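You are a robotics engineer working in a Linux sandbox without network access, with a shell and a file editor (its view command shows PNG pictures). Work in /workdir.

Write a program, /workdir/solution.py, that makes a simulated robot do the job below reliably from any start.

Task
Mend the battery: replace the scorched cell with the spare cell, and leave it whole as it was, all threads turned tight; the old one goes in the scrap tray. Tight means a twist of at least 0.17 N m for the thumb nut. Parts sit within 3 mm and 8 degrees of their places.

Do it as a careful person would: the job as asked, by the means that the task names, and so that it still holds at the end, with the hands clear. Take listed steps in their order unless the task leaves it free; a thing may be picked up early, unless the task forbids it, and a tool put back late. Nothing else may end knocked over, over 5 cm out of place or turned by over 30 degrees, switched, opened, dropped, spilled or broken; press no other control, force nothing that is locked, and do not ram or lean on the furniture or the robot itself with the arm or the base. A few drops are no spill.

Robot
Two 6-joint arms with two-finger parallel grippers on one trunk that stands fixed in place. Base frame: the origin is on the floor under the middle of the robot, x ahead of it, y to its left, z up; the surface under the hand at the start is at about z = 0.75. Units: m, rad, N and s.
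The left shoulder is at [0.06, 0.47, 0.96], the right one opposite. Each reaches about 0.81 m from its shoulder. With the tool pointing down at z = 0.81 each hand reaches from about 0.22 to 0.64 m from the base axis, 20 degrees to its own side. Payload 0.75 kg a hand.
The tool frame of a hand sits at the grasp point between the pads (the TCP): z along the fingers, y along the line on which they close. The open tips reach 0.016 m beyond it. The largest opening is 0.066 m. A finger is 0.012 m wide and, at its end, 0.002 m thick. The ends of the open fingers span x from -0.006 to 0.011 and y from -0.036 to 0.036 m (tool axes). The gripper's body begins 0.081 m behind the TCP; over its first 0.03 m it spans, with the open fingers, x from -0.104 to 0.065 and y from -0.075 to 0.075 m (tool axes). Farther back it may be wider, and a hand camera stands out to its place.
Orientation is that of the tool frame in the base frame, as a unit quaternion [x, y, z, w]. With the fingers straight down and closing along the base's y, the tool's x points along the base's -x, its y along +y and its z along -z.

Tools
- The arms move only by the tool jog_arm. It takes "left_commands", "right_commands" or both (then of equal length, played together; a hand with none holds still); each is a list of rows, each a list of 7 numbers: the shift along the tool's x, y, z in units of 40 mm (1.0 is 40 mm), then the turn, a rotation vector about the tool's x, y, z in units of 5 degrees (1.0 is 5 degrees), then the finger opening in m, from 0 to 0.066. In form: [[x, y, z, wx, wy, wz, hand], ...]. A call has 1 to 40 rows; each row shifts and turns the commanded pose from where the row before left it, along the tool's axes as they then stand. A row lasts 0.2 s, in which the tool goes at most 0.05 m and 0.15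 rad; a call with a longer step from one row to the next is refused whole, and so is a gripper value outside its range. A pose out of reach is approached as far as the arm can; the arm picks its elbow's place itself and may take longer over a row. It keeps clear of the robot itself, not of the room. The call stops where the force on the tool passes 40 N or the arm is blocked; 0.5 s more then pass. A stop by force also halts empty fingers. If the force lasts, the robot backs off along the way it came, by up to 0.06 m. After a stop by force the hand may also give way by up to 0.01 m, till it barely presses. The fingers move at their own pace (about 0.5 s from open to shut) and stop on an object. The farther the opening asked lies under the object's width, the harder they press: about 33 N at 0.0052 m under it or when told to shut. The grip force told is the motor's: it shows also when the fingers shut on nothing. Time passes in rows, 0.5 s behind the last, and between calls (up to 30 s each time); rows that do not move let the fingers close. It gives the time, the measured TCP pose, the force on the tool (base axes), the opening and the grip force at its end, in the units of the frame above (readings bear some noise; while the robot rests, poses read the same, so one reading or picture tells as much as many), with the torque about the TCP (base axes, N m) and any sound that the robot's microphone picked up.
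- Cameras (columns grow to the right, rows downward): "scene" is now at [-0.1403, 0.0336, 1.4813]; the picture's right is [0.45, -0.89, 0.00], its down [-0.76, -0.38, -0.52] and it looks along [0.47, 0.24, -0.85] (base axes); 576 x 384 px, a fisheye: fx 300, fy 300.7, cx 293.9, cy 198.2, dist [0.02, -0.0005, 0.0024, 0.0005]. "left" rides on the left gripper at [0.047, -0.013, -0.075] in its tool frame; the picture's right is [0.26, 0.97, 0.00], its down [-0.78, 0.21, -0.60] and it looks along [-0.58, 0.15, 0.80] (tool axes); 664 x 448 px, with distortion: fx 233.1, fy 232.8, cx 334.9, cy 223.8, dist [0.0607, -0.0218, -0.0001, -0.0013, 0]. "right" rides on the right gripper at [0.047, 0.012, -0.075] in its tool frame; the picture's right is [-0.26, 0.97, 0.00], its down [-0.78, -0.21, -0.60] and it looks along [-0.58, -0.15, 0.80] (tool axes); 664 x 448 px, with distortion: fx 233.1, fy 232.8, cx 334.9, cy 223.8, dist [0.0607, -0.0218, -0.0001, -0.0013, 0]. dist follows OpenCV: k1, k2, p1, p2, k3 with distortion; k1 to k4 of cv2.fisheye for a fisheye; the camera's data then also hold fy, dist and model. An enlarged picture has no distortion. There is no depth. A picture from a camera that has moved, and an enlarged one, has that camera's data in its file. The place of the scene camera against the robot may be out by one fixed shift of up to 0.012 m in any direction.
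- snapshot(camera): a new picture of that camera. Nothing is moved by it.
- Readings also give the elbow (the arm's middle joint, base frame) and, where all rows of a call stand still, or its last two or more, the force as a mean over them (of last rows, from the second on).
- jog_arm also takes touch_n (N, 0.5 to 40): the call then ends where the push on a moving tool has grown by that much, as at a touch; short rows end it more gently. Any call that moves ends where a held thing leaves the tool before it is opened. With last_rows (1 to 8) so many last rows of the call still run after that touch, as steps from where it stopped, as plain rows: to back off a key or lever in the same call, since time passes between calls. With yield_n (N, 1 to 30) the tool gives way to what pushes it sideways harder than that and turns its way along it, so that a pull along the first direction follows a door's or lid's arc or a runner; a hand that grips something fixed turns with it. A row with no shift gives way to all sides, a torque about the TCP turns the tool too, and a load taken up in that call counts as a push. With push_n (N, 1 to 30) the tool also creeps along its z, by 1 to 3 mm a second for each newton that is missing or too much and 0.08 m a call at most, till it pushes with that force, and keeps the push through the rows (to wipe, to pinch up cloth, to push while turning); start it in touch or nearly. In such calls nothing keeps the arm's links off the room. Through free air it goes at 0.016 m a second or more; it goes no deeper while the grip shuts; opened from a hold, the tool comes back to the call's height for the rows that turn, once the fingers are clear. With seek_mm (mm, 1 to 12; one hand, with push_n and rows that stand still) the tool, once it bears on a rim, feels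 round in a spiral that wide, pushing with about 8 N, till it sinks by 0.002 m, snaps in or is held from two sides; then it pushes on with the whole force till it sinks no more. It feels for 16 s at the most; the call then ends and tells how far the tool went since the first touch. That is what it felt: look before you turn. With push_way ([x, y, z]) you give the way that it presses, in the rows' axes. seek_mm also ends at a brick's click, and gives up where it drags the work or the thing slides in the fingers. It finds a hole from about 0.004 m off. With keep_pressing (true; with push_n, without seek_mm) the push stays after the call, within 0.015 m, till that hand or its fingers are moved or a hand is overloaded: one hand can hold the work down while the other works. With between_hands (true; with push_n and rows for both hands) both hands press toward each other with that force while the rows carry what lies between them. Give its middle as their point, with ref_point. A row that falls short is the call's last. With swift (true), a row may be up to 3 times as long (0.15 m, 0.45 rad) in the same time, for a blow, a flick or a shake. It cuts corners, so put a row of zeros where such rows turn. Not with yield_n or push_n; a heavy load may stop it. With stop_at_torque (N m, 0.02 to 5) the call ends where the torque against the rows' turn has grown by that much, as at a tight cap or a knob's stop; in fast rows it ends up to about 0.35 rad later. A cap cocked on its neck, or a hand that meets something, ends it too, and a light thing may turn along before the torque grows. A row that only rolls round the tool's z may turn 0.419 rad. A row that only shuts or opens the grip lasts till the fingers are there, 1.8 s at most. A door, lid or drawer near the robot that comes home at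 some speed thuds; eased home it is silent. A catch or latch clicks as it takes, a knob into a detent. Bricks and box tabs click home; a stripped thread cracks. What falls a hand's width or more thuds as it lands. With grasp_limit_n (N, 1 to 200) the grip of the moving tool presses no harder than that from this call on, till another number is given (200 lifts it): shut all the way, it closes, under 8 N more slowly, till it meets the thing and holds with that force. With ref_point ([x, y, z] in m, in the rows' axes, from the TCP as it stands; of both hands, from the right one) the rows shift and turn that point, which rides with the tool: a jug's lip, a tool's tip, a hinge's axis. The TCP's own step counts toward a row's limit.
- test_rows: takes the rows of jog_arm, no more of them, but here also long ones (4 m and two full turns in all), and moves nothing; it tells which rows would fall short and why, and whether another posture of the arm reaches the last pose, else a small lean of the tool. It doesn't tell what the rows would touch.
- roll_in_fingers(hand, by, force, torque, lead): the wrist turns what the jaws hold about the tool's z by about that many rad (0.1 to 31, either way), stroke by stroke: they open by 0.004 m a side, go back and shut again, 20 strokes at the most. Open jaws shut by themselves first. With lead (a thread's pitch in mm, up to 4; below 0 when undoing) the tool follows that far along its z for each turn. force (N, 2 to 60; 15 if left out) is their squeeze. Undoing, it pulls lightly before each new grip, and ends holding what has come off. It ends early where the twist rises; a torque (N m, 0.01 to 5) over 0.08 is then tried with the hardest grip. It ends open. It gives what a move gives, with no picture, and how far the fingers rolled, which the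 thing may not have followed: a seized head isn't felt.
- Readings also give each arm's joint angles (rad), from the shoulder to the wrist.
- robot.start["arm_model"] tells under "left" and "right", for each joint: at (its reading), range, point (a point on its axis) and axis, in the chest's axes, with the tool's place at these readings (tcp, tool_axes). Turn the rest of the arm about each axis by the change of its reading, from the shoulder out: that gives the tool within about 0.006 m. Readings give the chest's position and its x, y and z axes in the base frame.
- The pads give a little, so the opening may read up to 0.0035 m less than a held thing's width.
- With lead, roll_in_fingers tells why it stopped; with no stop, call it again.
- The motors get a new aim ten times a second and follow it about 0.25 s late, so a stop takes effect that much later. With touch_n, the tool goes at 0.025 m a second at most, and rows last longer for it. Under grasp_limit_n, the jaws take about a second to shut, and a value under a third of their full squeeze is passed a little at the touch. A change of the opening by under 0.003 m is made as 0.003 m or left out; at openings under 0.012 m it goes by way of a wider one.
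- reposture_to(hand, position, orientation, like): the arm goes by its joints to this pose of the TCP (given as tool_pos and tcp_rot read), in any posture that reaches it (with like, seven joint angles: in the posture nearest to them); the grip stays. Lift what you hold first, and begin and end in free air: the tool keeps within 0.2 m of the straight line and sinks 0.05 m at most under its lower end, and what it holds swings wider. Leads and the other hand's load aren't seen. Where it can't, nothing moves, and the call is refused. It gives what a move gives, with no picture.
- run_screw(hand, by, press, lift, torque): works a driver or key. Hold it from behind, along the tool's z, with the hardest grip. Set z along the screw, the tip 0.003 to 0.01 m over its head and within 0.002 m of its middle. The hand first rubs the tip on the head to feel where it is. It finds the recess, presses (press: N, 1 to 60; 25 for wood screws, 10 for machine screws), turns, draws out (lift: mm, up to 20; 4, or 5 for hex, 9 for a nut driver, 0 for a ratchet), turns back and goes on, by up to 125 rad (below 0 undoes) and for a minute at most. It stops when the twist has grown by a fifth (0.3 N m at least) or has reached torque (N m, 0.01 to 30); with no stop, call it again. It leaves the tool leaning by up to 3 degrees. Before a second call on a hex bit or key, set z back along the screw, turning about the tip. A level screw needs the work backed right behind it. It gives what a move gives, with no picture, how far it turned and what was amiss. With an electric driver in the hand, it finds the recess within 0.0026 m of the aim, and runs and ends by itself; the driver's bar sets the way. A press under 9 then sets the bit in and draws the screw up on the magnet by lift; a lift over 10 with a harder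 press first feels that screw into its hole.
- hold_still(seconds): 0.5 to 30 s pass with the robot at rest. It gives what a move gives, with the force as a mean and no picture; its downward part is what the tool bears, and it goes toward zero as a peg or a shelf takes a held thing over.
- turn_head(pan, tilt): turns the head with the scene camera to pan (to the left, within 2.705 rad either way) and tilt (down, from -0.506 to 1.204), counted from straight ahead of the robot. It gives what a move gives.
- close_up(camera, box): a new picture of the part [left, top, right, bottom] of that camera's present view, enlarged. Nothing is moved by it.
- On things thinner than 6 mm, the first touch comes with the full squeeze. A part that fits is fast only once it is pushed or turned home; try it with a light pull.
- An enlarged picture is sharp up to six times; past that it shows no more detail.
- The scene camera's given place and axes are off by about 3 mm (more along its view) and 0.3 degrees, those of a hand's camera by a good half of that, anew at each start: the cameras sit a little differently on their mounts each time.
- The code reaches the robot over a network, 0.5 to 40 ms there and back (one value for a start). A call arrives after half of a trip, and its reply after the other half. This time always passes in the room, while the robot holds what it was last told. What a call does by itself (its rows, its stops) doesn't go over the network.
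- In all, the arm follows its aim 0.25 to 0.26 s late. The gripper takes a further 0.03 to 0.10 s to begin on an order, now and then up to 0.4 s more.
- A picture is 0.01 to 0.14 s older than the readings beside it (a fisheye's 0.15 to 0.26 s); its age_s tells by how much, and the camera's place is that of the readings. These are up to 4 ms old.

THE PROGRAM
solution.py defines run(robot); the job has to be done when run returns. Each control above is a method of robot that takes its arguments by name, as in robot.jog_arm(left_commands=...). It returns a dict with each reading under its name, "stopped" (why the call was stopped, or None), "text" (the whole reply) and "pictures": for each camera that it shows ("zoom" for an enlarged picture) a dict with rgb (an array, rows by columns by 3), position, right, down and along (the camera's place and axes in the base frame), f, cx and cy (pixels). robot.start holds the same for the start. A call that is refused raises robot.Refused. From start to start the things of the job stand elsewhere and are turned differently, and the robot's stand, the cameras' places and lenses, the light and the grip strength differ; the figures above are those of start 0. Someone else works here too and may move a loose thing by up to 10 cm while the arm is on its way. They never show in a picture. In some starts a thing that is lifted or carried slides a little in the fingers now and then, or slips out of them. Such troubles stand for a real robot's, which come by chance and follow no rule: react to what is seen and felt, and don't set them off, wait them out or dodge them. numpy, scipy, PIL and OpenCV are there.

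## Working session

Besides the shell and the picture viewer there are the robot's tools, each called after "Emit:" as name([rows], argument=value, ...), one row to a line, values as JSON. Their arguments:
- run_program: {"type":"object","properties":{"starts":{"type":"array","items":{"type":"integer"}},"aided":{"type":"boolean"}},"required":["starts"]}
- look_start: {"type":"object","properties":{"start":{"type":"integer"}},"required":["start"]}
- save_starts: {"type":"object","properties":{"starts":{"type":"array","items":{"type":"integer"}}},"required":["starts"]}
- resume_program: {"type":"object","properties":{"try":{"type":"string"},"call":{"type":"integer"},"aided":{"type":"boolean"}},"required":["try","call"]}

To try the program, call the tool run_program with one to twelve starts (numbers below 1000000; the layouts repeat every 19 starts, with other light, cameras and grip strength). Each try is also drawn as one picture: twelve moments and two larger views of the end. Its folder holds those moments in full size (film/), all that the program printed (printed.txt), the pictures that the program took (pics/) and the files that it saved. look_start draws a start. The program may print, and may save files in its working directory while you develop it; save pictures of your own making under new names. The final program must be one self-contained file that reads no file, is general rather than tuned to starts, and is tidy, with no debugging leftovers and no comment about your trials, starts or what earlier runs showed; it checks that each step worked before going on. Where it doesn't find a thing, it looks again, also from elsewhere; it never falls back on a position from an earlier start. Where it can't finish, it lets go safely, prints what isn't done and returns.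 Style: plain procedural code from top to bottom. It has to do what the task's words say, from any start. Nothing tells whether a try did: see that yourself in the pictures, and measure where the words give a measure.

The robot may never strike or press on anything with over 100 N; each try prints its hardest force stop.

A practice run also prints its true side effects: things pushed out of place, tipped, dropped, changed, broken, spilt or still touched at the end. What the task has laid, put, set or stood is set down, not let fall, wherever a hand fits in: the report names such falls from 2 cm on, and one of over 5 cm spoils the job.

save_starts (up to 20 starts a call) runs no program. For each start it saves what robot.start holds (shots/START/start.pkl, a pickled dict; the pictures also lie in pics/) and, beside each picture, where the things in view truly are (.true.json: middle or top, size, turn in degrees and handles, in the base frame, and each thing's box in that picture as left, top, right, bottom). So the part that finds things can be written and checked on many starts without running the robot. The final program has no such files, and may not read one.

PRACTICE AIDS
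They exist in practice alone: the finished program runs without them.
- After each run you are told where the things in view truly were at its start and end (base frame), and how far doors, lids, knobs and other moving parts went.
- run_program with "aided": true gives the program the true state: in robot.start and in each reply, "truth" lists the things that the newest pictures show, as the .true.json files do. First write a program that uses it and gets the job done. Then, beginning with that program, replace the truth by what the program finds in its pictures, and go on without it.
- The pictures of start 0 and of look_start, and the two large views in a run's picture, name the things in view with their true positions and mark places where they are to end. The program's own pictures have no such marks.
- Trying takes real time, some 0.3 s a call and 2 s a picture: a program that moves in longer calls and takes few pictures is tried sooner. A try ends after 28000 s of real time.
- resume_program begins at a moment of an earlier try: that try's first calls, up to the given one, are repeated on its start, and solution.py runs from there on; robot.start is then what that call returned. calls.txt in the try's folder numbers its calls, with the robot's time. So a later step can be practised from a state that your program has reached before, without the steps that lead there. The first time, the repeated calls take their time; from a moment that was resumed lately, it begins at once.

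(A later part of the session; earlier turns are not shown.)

View /workdir/pics/scenes0.png

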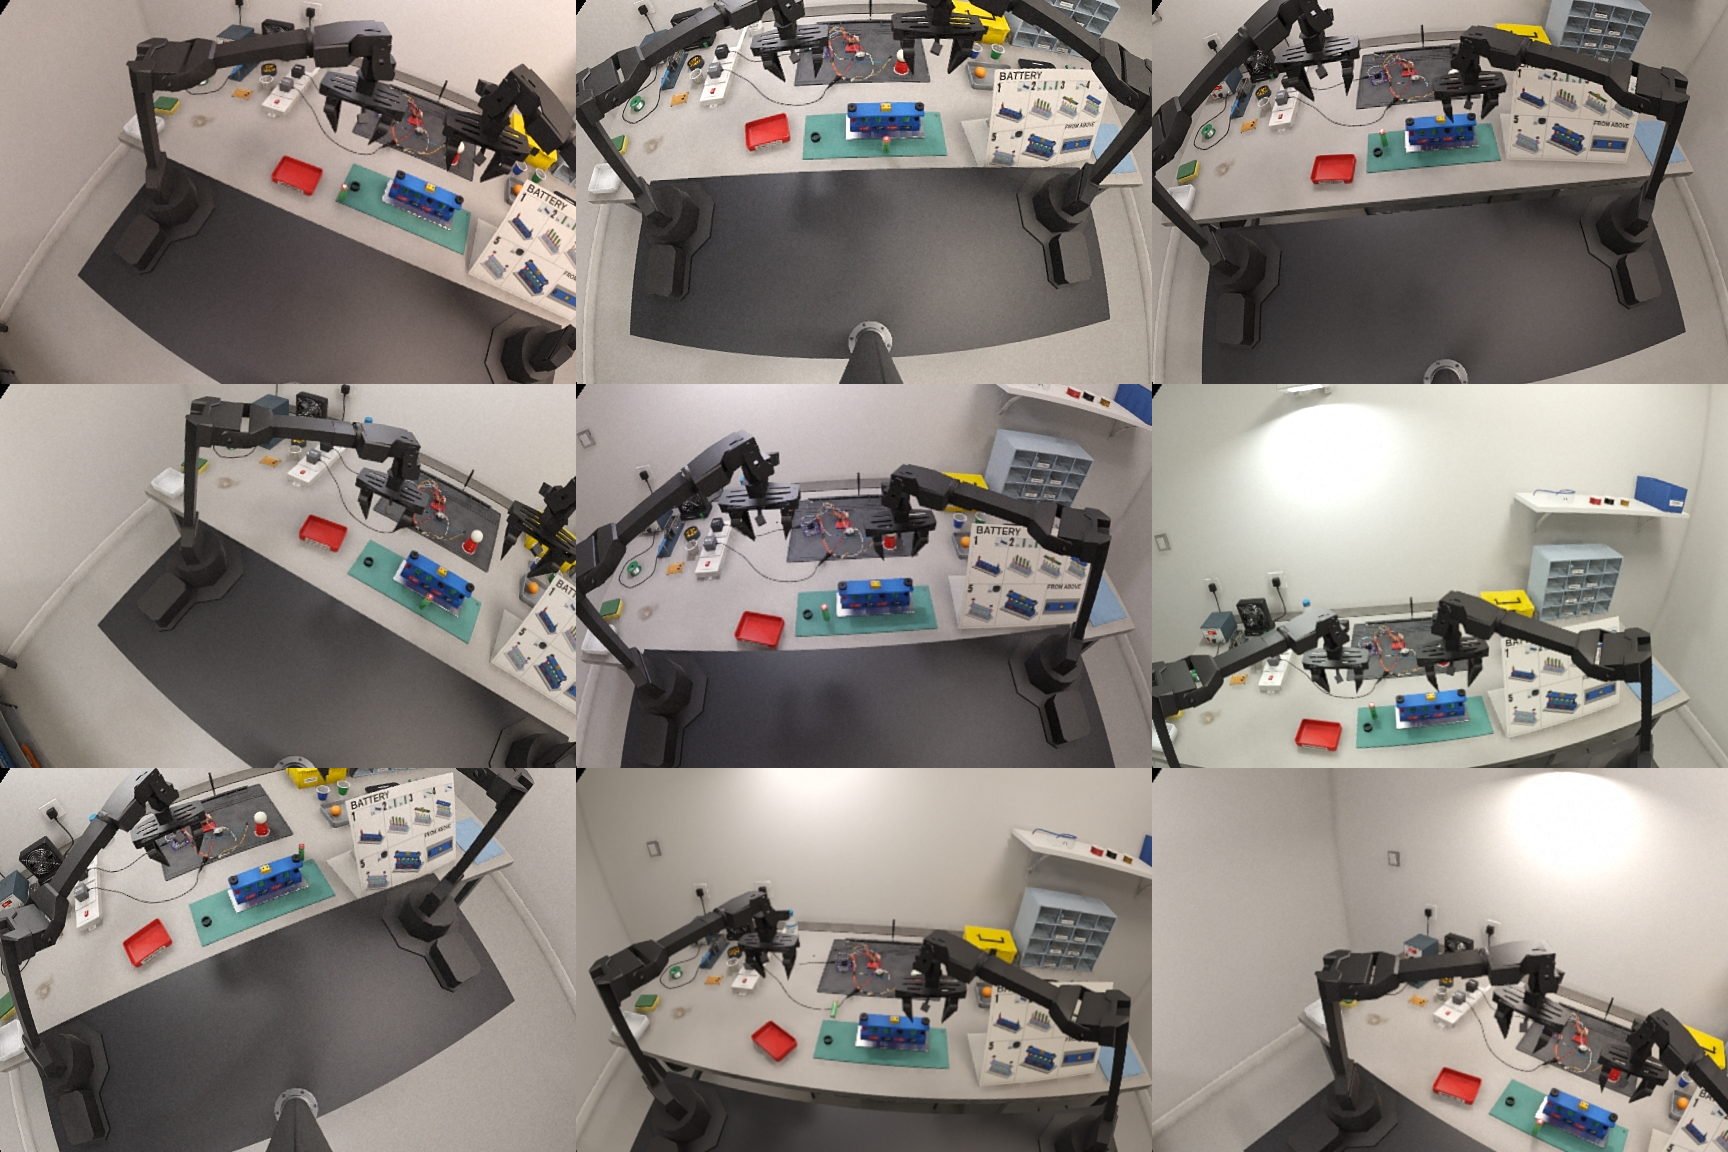

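```bash
cd /workdir; cat > solution.py <<'EOF'
import numpy as np, cv2
def run(robot):
    r = robot.close_up(camera="scene", box=[400,60,530,170])
    print(r['text'])
    print({k:v for k,v in r['pictures']['zoom'].items() if k!='rgb'}, r['pictures']['zoom']['rgb'].shape)
    r = robot.close_up(camera="scene", box=[262,92,358,156])
    r = robot.close_up(camera="scene", box=[440,70,520,125])
    r = robot.close_up(camera="scene", box=[430,115,520,170])
    r = robot.close_up(camera="scene", box=[405,70,480,125])
    r = robot.close_up(camera="scene", box=[405,115,480,170])
    r = robot.close_up(camera="scene", box=[220,110,280,160])
    r = robot.snapshot(camera="right")
    print(r['text'])
    r = robot.snapshot(camera="left")
EOF
```

```text
(no output)
```

Emit:
run_program(starts=[1])

```text
start 1: the program ran to its end; ended at 0 s after 9 calls; force stops 0; side effects: none; picture: runs/002_start1/film.png
truly, at the start (base frame, m): spare cell middle [0.27, -0.058, 0.788], turned -102.0 degrees; contact board middle [0.35, -0.06, 0.842], turned -90.0 degrees; pack cover middle [0.35, -0.06, 0.837], turned -90.0 degrees; thumb nut middle [0.35, 0.028, 0.848], turned -90.0 degrees; thumb nut middle [0.35, -0.148, 0.848], turned -90.0 degrees; scrap top [0.348, 0.28, 0.754], turned -78.0 degrees; scrap tray middle [0.348, 0.28, 0.764], turned -78.0 degrees; repair board middle [0.33, -0.03, 0.76], turned -90.0 degrees; battery pack holder middle [0.35, -0.06, 0.801], turned -90.0 degrees; barrel power plug middle [0.52, 0.097, 0.761], turned -124.0 degrees; barrel power jack middle [0.546, 0.079, 0.76], turned -124.0 degrees; taped wire joint middle [0.541, 0.046, 0.755], turned -104.0 degrees; motor power cord middle [0.513, 0.292, 0.758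]; red spare wire middle [0.58, 0.084, 0.759]; orange extension wire middle [0.584, 0.083, 0.76]; brown extension wire middle [0.585, 0.081, 0.76]
truly, at the end (base frame, m): lithium cell middle [0.35, -0.003, 0.798], turned -90.0 degrees; spare cell middle [0.27, -0.058, 0.788], turned -102.0 degrees; contact board middle [0.35, -0.06, 0.842], turned -90.0 degrees; pack cover middle [0.35, -0.06, 0.837], turned -90.0 degrees; thumb nut middle [0.35, 0.028, 0.848], turned -90.0 degrees; thumb nut middle [0.35, -0.148, 0.848], turned -90.0 degrees; scrap top [0.348, 0.28, 0.754], turned -78.0 degrees; scrap tray middle [0.348, 0.28, 0.764], turned -78.0 degrees; repair board middle [0.33, -0.03, 0.76], turned -90.0 degrees; battery pack holder middle [0.35, -0.06, 0.801], turned -90.0 degrees; barrel power plug middle [0.52, 0.097, 0.761], turned -124.0 degrees; barrel power jack middle [0.546, 0.079, 0.76], turned -124.0 degrees; taped wire joint middle [0.541, 0.046, 0.755], turned -104.0 degrees; motor power cord middle [0.513, 0.292, 0.758]; red spare wire middle [0.58, 0.084, 0.759]; orange extension wire middle [0.584, 0.083, 0.76]
2.70 times; it has an f, cx and cy of its own
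{'position': array([-0.1467, -0.002 ,  1.469 ]), 'right': array([-0.0331, -0.9995,  0.    ]), 'down': array([-0.9315,  0.0308, -0.3624]), 'along': array([ 0.3622, -0.012 , -0.932 ]), 'f': 811.4, 'cx': -299.6, 'cy': 583.2, 'age_s': 0.211} (576, 576, 3)
taken
```

```bash
cd /workdir; ls -R runs/002_start1; cat runs/002_start1/calls.txt; python3 -c "
import cv2,glob,numpy as np
f=sorted(glob.glob('runs/002_start1/pics/*zoom*.png'))
print(f)
ims=[cv2.imread(x) for x in f]
ims=ims[:6]
m=np.vstack([np.hstack(ims[r*3:r*3+3]) for r in range(2)])
cv2.imwrite('pics/z.png',m)
"
```

```text
runs/002_start1:
calls.txt
film
film.png
pics
printed.txt
solution.py

runs/002_start1/film:
00_0s.png
01_0s.png
02_0s.png
03_0s.png
04_0s.png
05_0s.png
06_0s.png
07_0s.png
08_0s.png
09_0s.png
10_0s.png
11_0s.png

runs/002_start1/pics:
000_left.json
000_left.png
000_right.json
000_right.png
000_scene.json
000_scene.png
001_zoom.json
001_zoom.png
002_zoom.json
002_zoom.png
003_zoom.json
003_zoom.png
004_zoom.json
004_zoom.png
005_zoom.json
005_zoom.png
006_zoom.json
006_zoom.png
007_zoom.json
007_zoom.png
008_right.json
008_right.png
009_left.json
009_left.png
1 0.0 s close_up
2 0.1 s close_up
3 0.1 s close_up
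4 0.2 s close_up
5 0.2 s close_up
6 0.2 s close_up
7 0.3 s close_up
8 0.3 s snapshot
9 0.4 s snapshot
['runs/002_start1/pics/001_zoom.png', 'runs/002_start1/pics/002_zoom.png', 'runs/002_start1/pics/003_zoom.png', 'runs/002_start1/pics/004_zoom.png', 'runs/002_start1/pics/005_zoom.png', 'runs/002_start1/pics/006_zoom.png', 'runs/002_start1/pics/007_zoom.png']
```

View /workdir/pics/z.png

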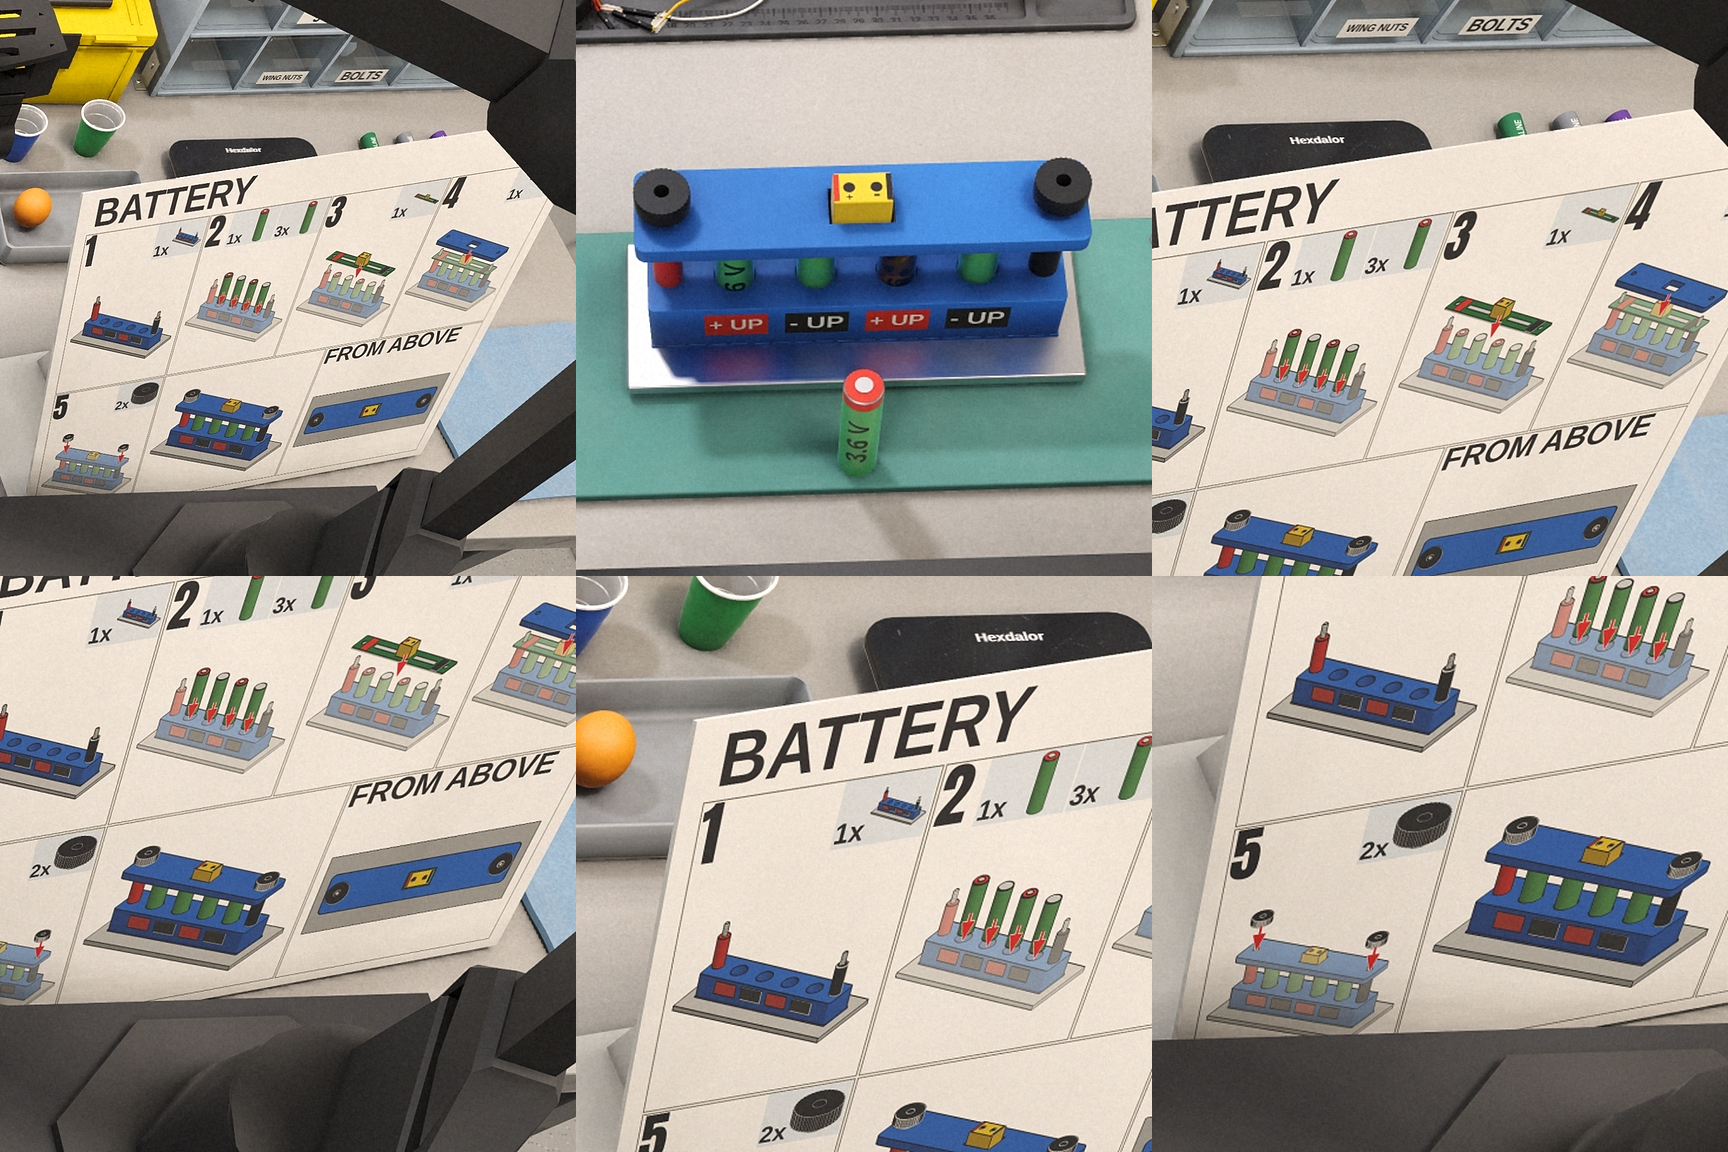

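```bash
cd /workdir; python3 -c "
import cv2,glob,numpy as np
a=cv2.imread('runs/002_start1/pics/007_zoom.png')
b=cv2.imread('runs/002_start1/pics/008_right.png')
c=cv2.imread('runs/002_start1/pics/009_left.png')
m=np.zeros((900,1240,3),np.uint8)
m[:576,:576]=a
m[:448,576:]=b
m[448:896,576:]=c
cv2.imwrite('pics/z.png',m)
"
```

```text
(no output)
```

View /workdir/pics/z.png

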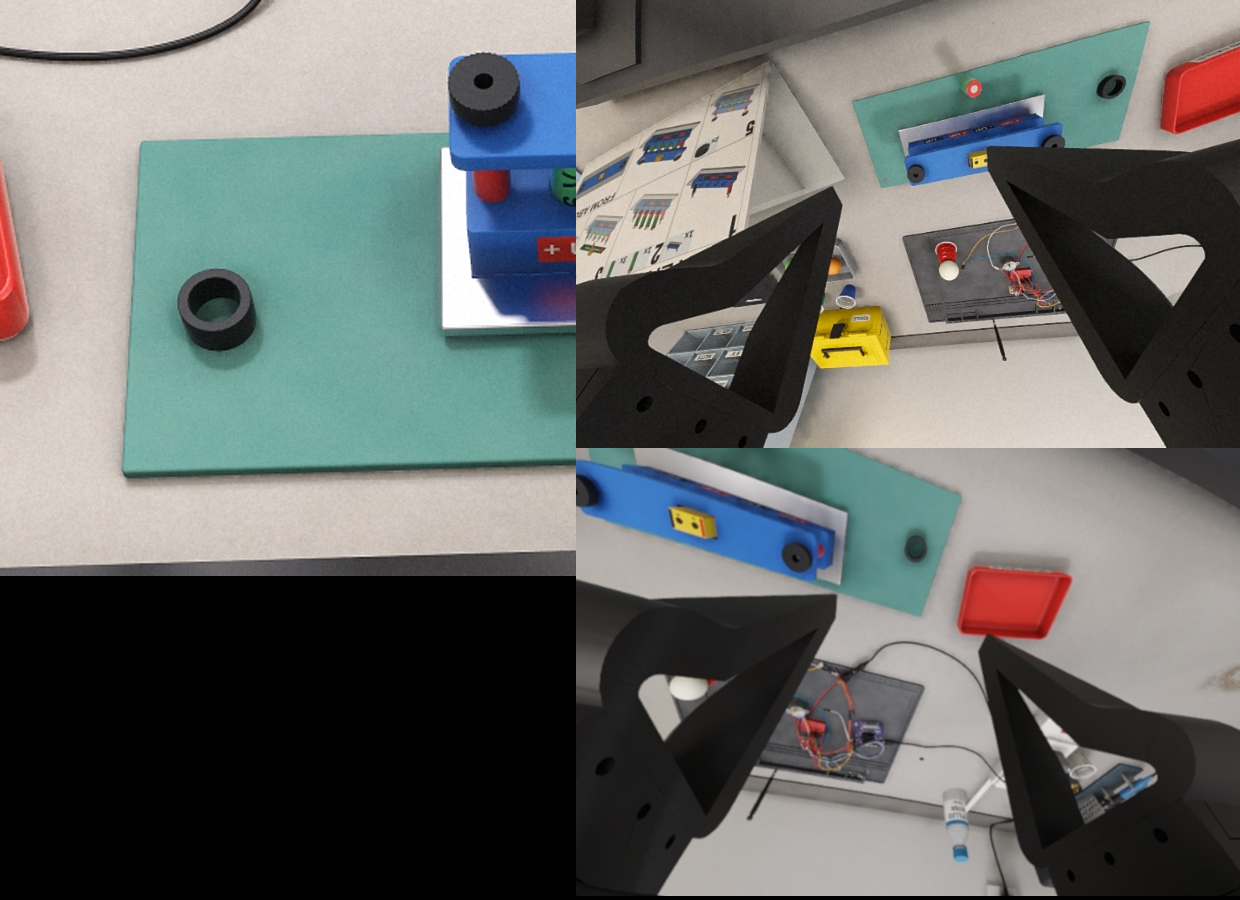

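View /workdir/runs/002_start1/film.png

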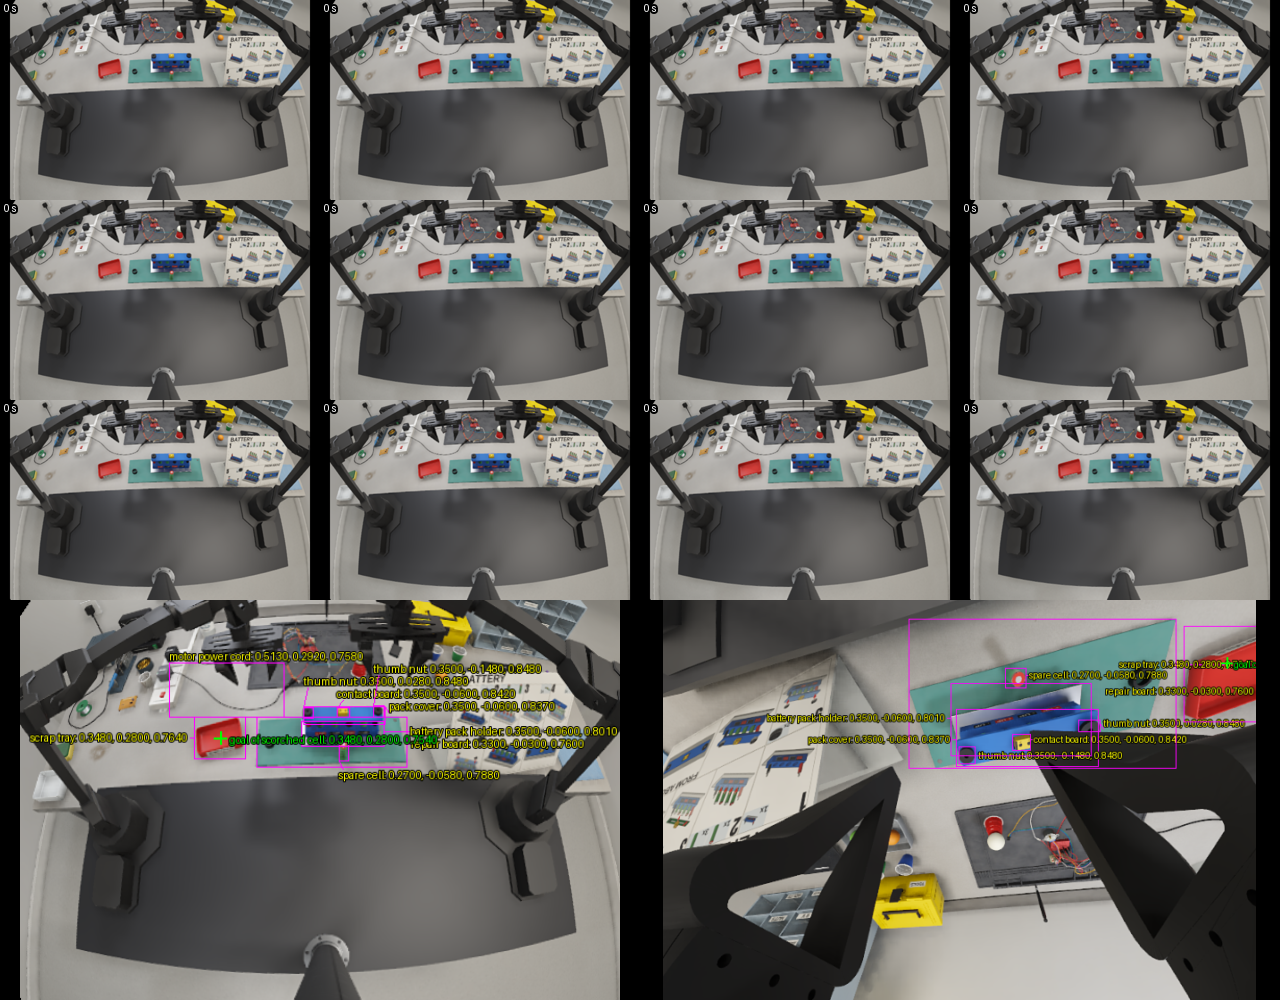

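View /workdir/pics/scenes1.png

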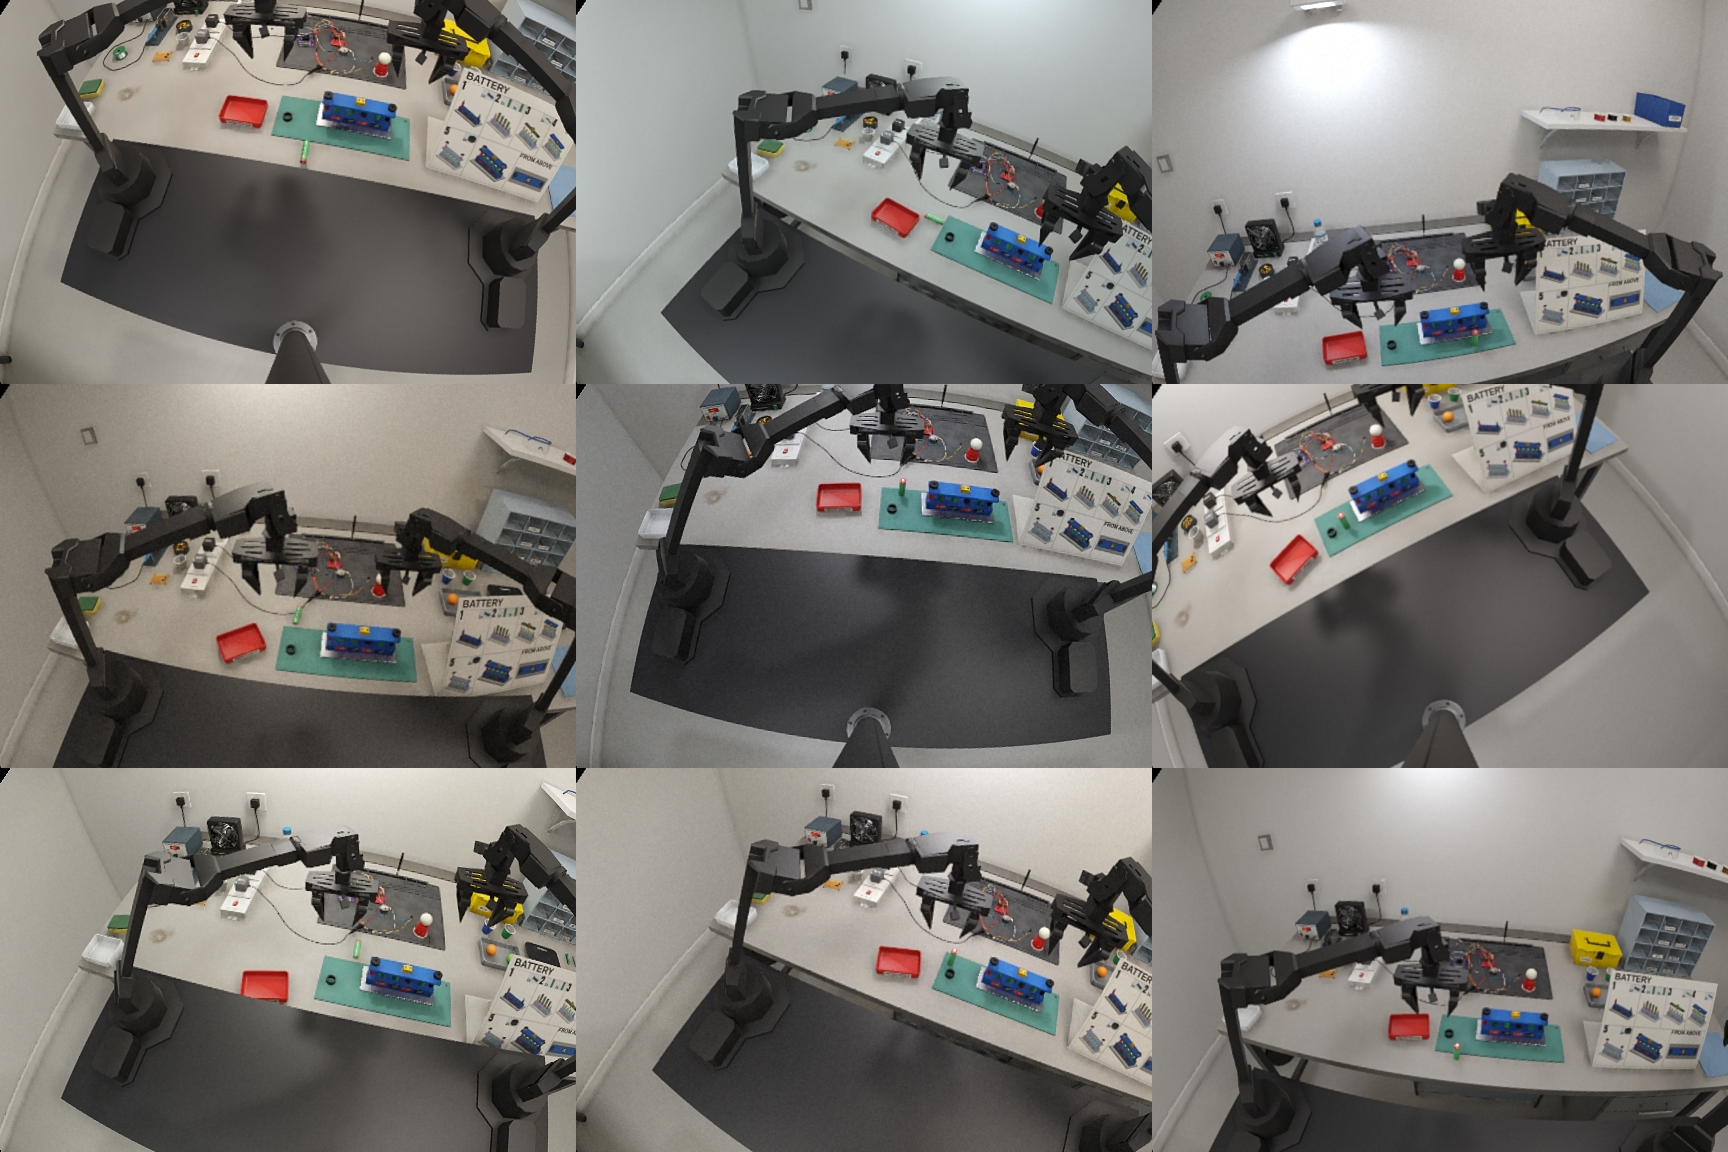

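```bash
cd /workdir; cat > solution.py <<'EOF'
import numpy as np, cv2, pickle, os, time
from scipy.spatial.transform import Rotation as Rot
def run(robot):
    print(os.getcwd(), os.listdir('.'), os.path.exists('/workdir/shots'))
    print(robot.start.keys())
    print(robot.start.get('truth'))
    print([a for a in dir(robot)])
    def show(tag, r):
        print(tag, r.get('time'), r.get('right_tool_pos'), r.get('right_tcp_rot'), r.get('right_contact_force'), r.get('right_wrist_torque'), r.get('right_finger_gap'), r.get('right_joint angles'), r['stopped'], list(r['pictures']), round(time.time()-t0,1))
    t0=time.time()
    r = robot.jog_arm(right_commands=[[0,0,0,0,0,0,0.066]])
    print(r['text']); print(r.keys())
    show('zero', r)
    r = robot.jog_arm(right_commands=[[-0.5,0,0.5,0,0,0,0.066]]*5)
    show('move', r)
    for k in range(3):
        r = robot.jog_arm(right_commands=[[0,0,0,0,0,0,0.066]])
        show('zero', r)
    for ax in range(3):
        for sg in (1,-1):
            for k in range(8):
                row=[0,0,0,0,0,0,0.066]; row[ax]=sg*0.025
                r = robot.jog_arm(right_commands=[row])
                show(f'ax{ax} {sg}', r)
    r=robot.hold_still(seconds=2); show('hold', r); print(r['text'])
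    r=robot.snapshot(camera='right'); print(r.keys()); print(r.get('truth')); print(r['pictures']['right']['position'],time.time()-t0)
    r=robot.close_up(camera='right', box=[200,50,500,250]); print(r['text'], r['pictures']['zoom']['rgb'].shape, time.time()-t0)
    r=robot.close_up(camera='right', box=[0,0,664,448]); print(r['text'], r['pictures']['zoom']['rgb'].shape, time.time()-t0)
    r=robot.close_up(camera='right', box=[300,100,340,140]); print(r['text'], r['pictures']['zoom']['rgb'].shape, time.time()-t0)
    r=robot.test_rows(right_commands=[[-5,0,0,0,0,0,0.066],[-5,0,0,0,0,0,0.066]]); print(r)
    r=robot.turn_head(pan=0,tilt=1.0); show('head',r); print(r['text'])
EOF
```

```text
(no output)
```

Emit:
run_program(starts=[1], aided=true)

```text
start 1: the program ran to its end; ended at 44 s after 60 calls; force stops 0; side effects: none; picture: runs/003_start1/film.png
truly, at the start (base frame, m): spare cell middle [0.27, -0.058, 0.788], turned -102.0 degrees; contact board middle [0.35, -0.06, 0.842], turned -90.0 degrees; pack cover middle [0.35, -0.06, 0.837], turned -90.0 degrees; thumb nut middle [0.35, 0.028, 0.848], turned -90.0 degrees; thumb nut middle [0.35, -0.148, 0.848], turned -90.0 degrees; scrap top [0.348, 0.28, 0.754], turned -78.0 degrees; scrap tray middle [0.348, 0.28, 0.764], turned -78.0 degrees; repair board middle [0.33, -0.03, 0.76], turned -90.0 degrees; battery pack holder middle [0.35, -0.06, 0.801], turned -90.0 degrees; barrel power plug middle [0.52, 0.097, 0.761], turned -124.0 degrees; barrel power jack middle [0.546, 0.079, 0.76], turned -124.0 degrees; taped wire joint middle [0.541, 0.046, 0.755], turned -104.0 degrees; motor power cord middle [0.513, 0.292, 0.758]; red spare wire middle [0.58, 0.084, 0.759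]; orange extension wire middle [0.584, 0.083, 0.76]; brown extension wire middle [0.585, 0.081, 0.76]
truly, at the end (base frame, m): spare cell middle [0.27, -0.058, 0.788], turned -102.0 degrees; contact board middle [0.35, -0.06, 0.842], turned -90.0 degrees; pack cover middle [0.35, -0.06, 0.837], turned -90.0 degrees; thumb nut middle [0.35, 0.028, 0.848], turned -90.0 degrees; thumb nut middle [0.35, -0.148, 0.848], turned -90.0 degrees; scrap top [0.348, 0.28, 0.754], turned -78.0 degrees; battery pack holder middle [0.35, -0.06, 0.801], turned -90.0 degrees; repair board middle [0.33, -0.03, 0.76], turned -90.0 degrees; table tennis ball middle [0.587, -0.13, 0.816], turned -90.0 degrees; scrap tray middle [0.348, 0.28, 0.764], turned -78.0 degrees; small plastic cup middle [0.587, -0.13, 0.774], turned -90.0 degrees; yellow link wire middle [0.581, -0.044, 0.755]; barrel power plug middle [0.52, 0.097, 0.761], turned -124.0 degrees; white return wire middle [0.588, -0.022, 0.754]; taped wire joint middle [0.541, 0.046, 0.755], turned -104.0 degrees; barrel power jack middle [0.546, 0.079, 0.76], turned -124.0 degrees
ame': 'battery pack holder', 'centre': [0.35, -0.06, 0.801], 'size': [0.22, 0.084, 0.091], 'yaw': -90.0, 'tilt': 0, 'foot_top_z': [0.756, 0.847]}, {'name': 'repair board', 'centre': [0.33, -0.03, 0.76], 'size': [0.4, 0.15, 0.02], 'yaw': -90.0, 'tilt': 0, 'foot_top_z': [0.75, 0.77]}, {'name': 'table tennis ball', 'centre': [0.587, -0.13, 0.816], 'size': [0.04, 0.04, 0.04], 'yaw': -90.0, 'tilt': 0, 'foot_top_z': [0.796, 0.836]}, {'name': 'scrap tray', 'centre': [0.348, 0.28, 0.764], 'size': [0.13, 0.09, 0.028], 'yaw': -78.0, 'tilt': 0, 'foot_top_z': [0.75, 0.778]}, {'name': 'small plastic cup', 'centre': [0.587, -0.13, 0.774], 'size': [0.05, 0.05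, 0.045], 'yaw': -90.0, 'tilt': 180, 'foot_top_z': [0.752, 0.797]}, {'name': 'yellow link wire', 'centre': [0.581, -0.044, 0.755], 'corners': [[0.641, -0.098, 0.753], [0.543, 0.026, 0.758], [0.543, 0.026, 0.758], [0.641, -0.098, 0.753]], 'top_z': 0.759}, {'name': 'barrel power plug', 'centre': [0.52, 0.097, 0.761], 'size': [0.01, 0.01, 0.042], 'yaw': -124.0, 'tilt': 88, 'foot_top_z': [0.755, 0.767]}, {'name': 'white return wire', 'centre': [0.588, -0.022, 0.754], 'corners': [[0.663, -0.026, 0.753], [0.543, 0.026, 0.753], [0.546, -0.009, 0.753], [0.659, -0.029, 0.753]], 'top_z': 0.755}, {'name': 'taped wire joint', 'centre': [0.541, 0.046, 0.755], 'size': [0.04, 0.017, 0.007], 'yaw': -104.0, 'tilt': 0, 'foot_top_z': [0.752, 0.759]}, {'name': 'barrel power jack', 'centre': [0.546, 0.079, 0.76], 'size': [0.014, 0.012, 0.037], 'yaw': -124.0, 'tilt': 88, 'foot_top_z': [0.753, 0.767]}], 'pictures': {}}
head 43.5 [0.3612, -0.1238, 0.9717] [0.0, 1.0, -0.009, -0.009] [0.5, -0.6, -3.1] [0.13, -0.13, 0.04] 0.0659 [0.853, 0.382, 0.0, 1.337, 0.003, 1.447, 0.852] None [] 52.6
time: 43.5
left_tool_pos: [0.3275, 0.1351, 1.011]
left_tcp_rot: [0.0, 1.0, 0.005, -0.003]
left_contact_force: [-0.4, -0.4, -0.1]
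left_wrist_torque: [-0.03, 0.0, -0.03]
left_finger_gap: 0.0659
left_grip_force: 0.0
left_joint angles: [0.897, 0.251, 0.0, 1.405, -0.002, 1.499, 0.897]
left_elbow: [0.142, 0.3671, 1.2359]
right_tool_pos: [0.3612, -0.1238, 0.9717]
right_tcp_rot: [0.0, 1.0, -0.009, -0.009]
right_contact_force: [0.5, -0.6, -3.1]
right_wrist_torque: [0.13, -0.13, 0.04]
right_finger_gap: 0.0659
right_grip_force: 0.0
right_joint angles: [0.853, 0.382, 0.0, 1.337, 0.003, 1.447, 0.852]
right_elbow: [0.1699, -0.3439, 1.2161]
chest position: [-0.0001, -0.0, 0.9601]
chest axes: [[1.0, 0.0, 0.0], [0.0, 1.0, 0.0], [0.0, 0.0, 1.0]]
head pan, tilt: [0.002, 1.002]
```

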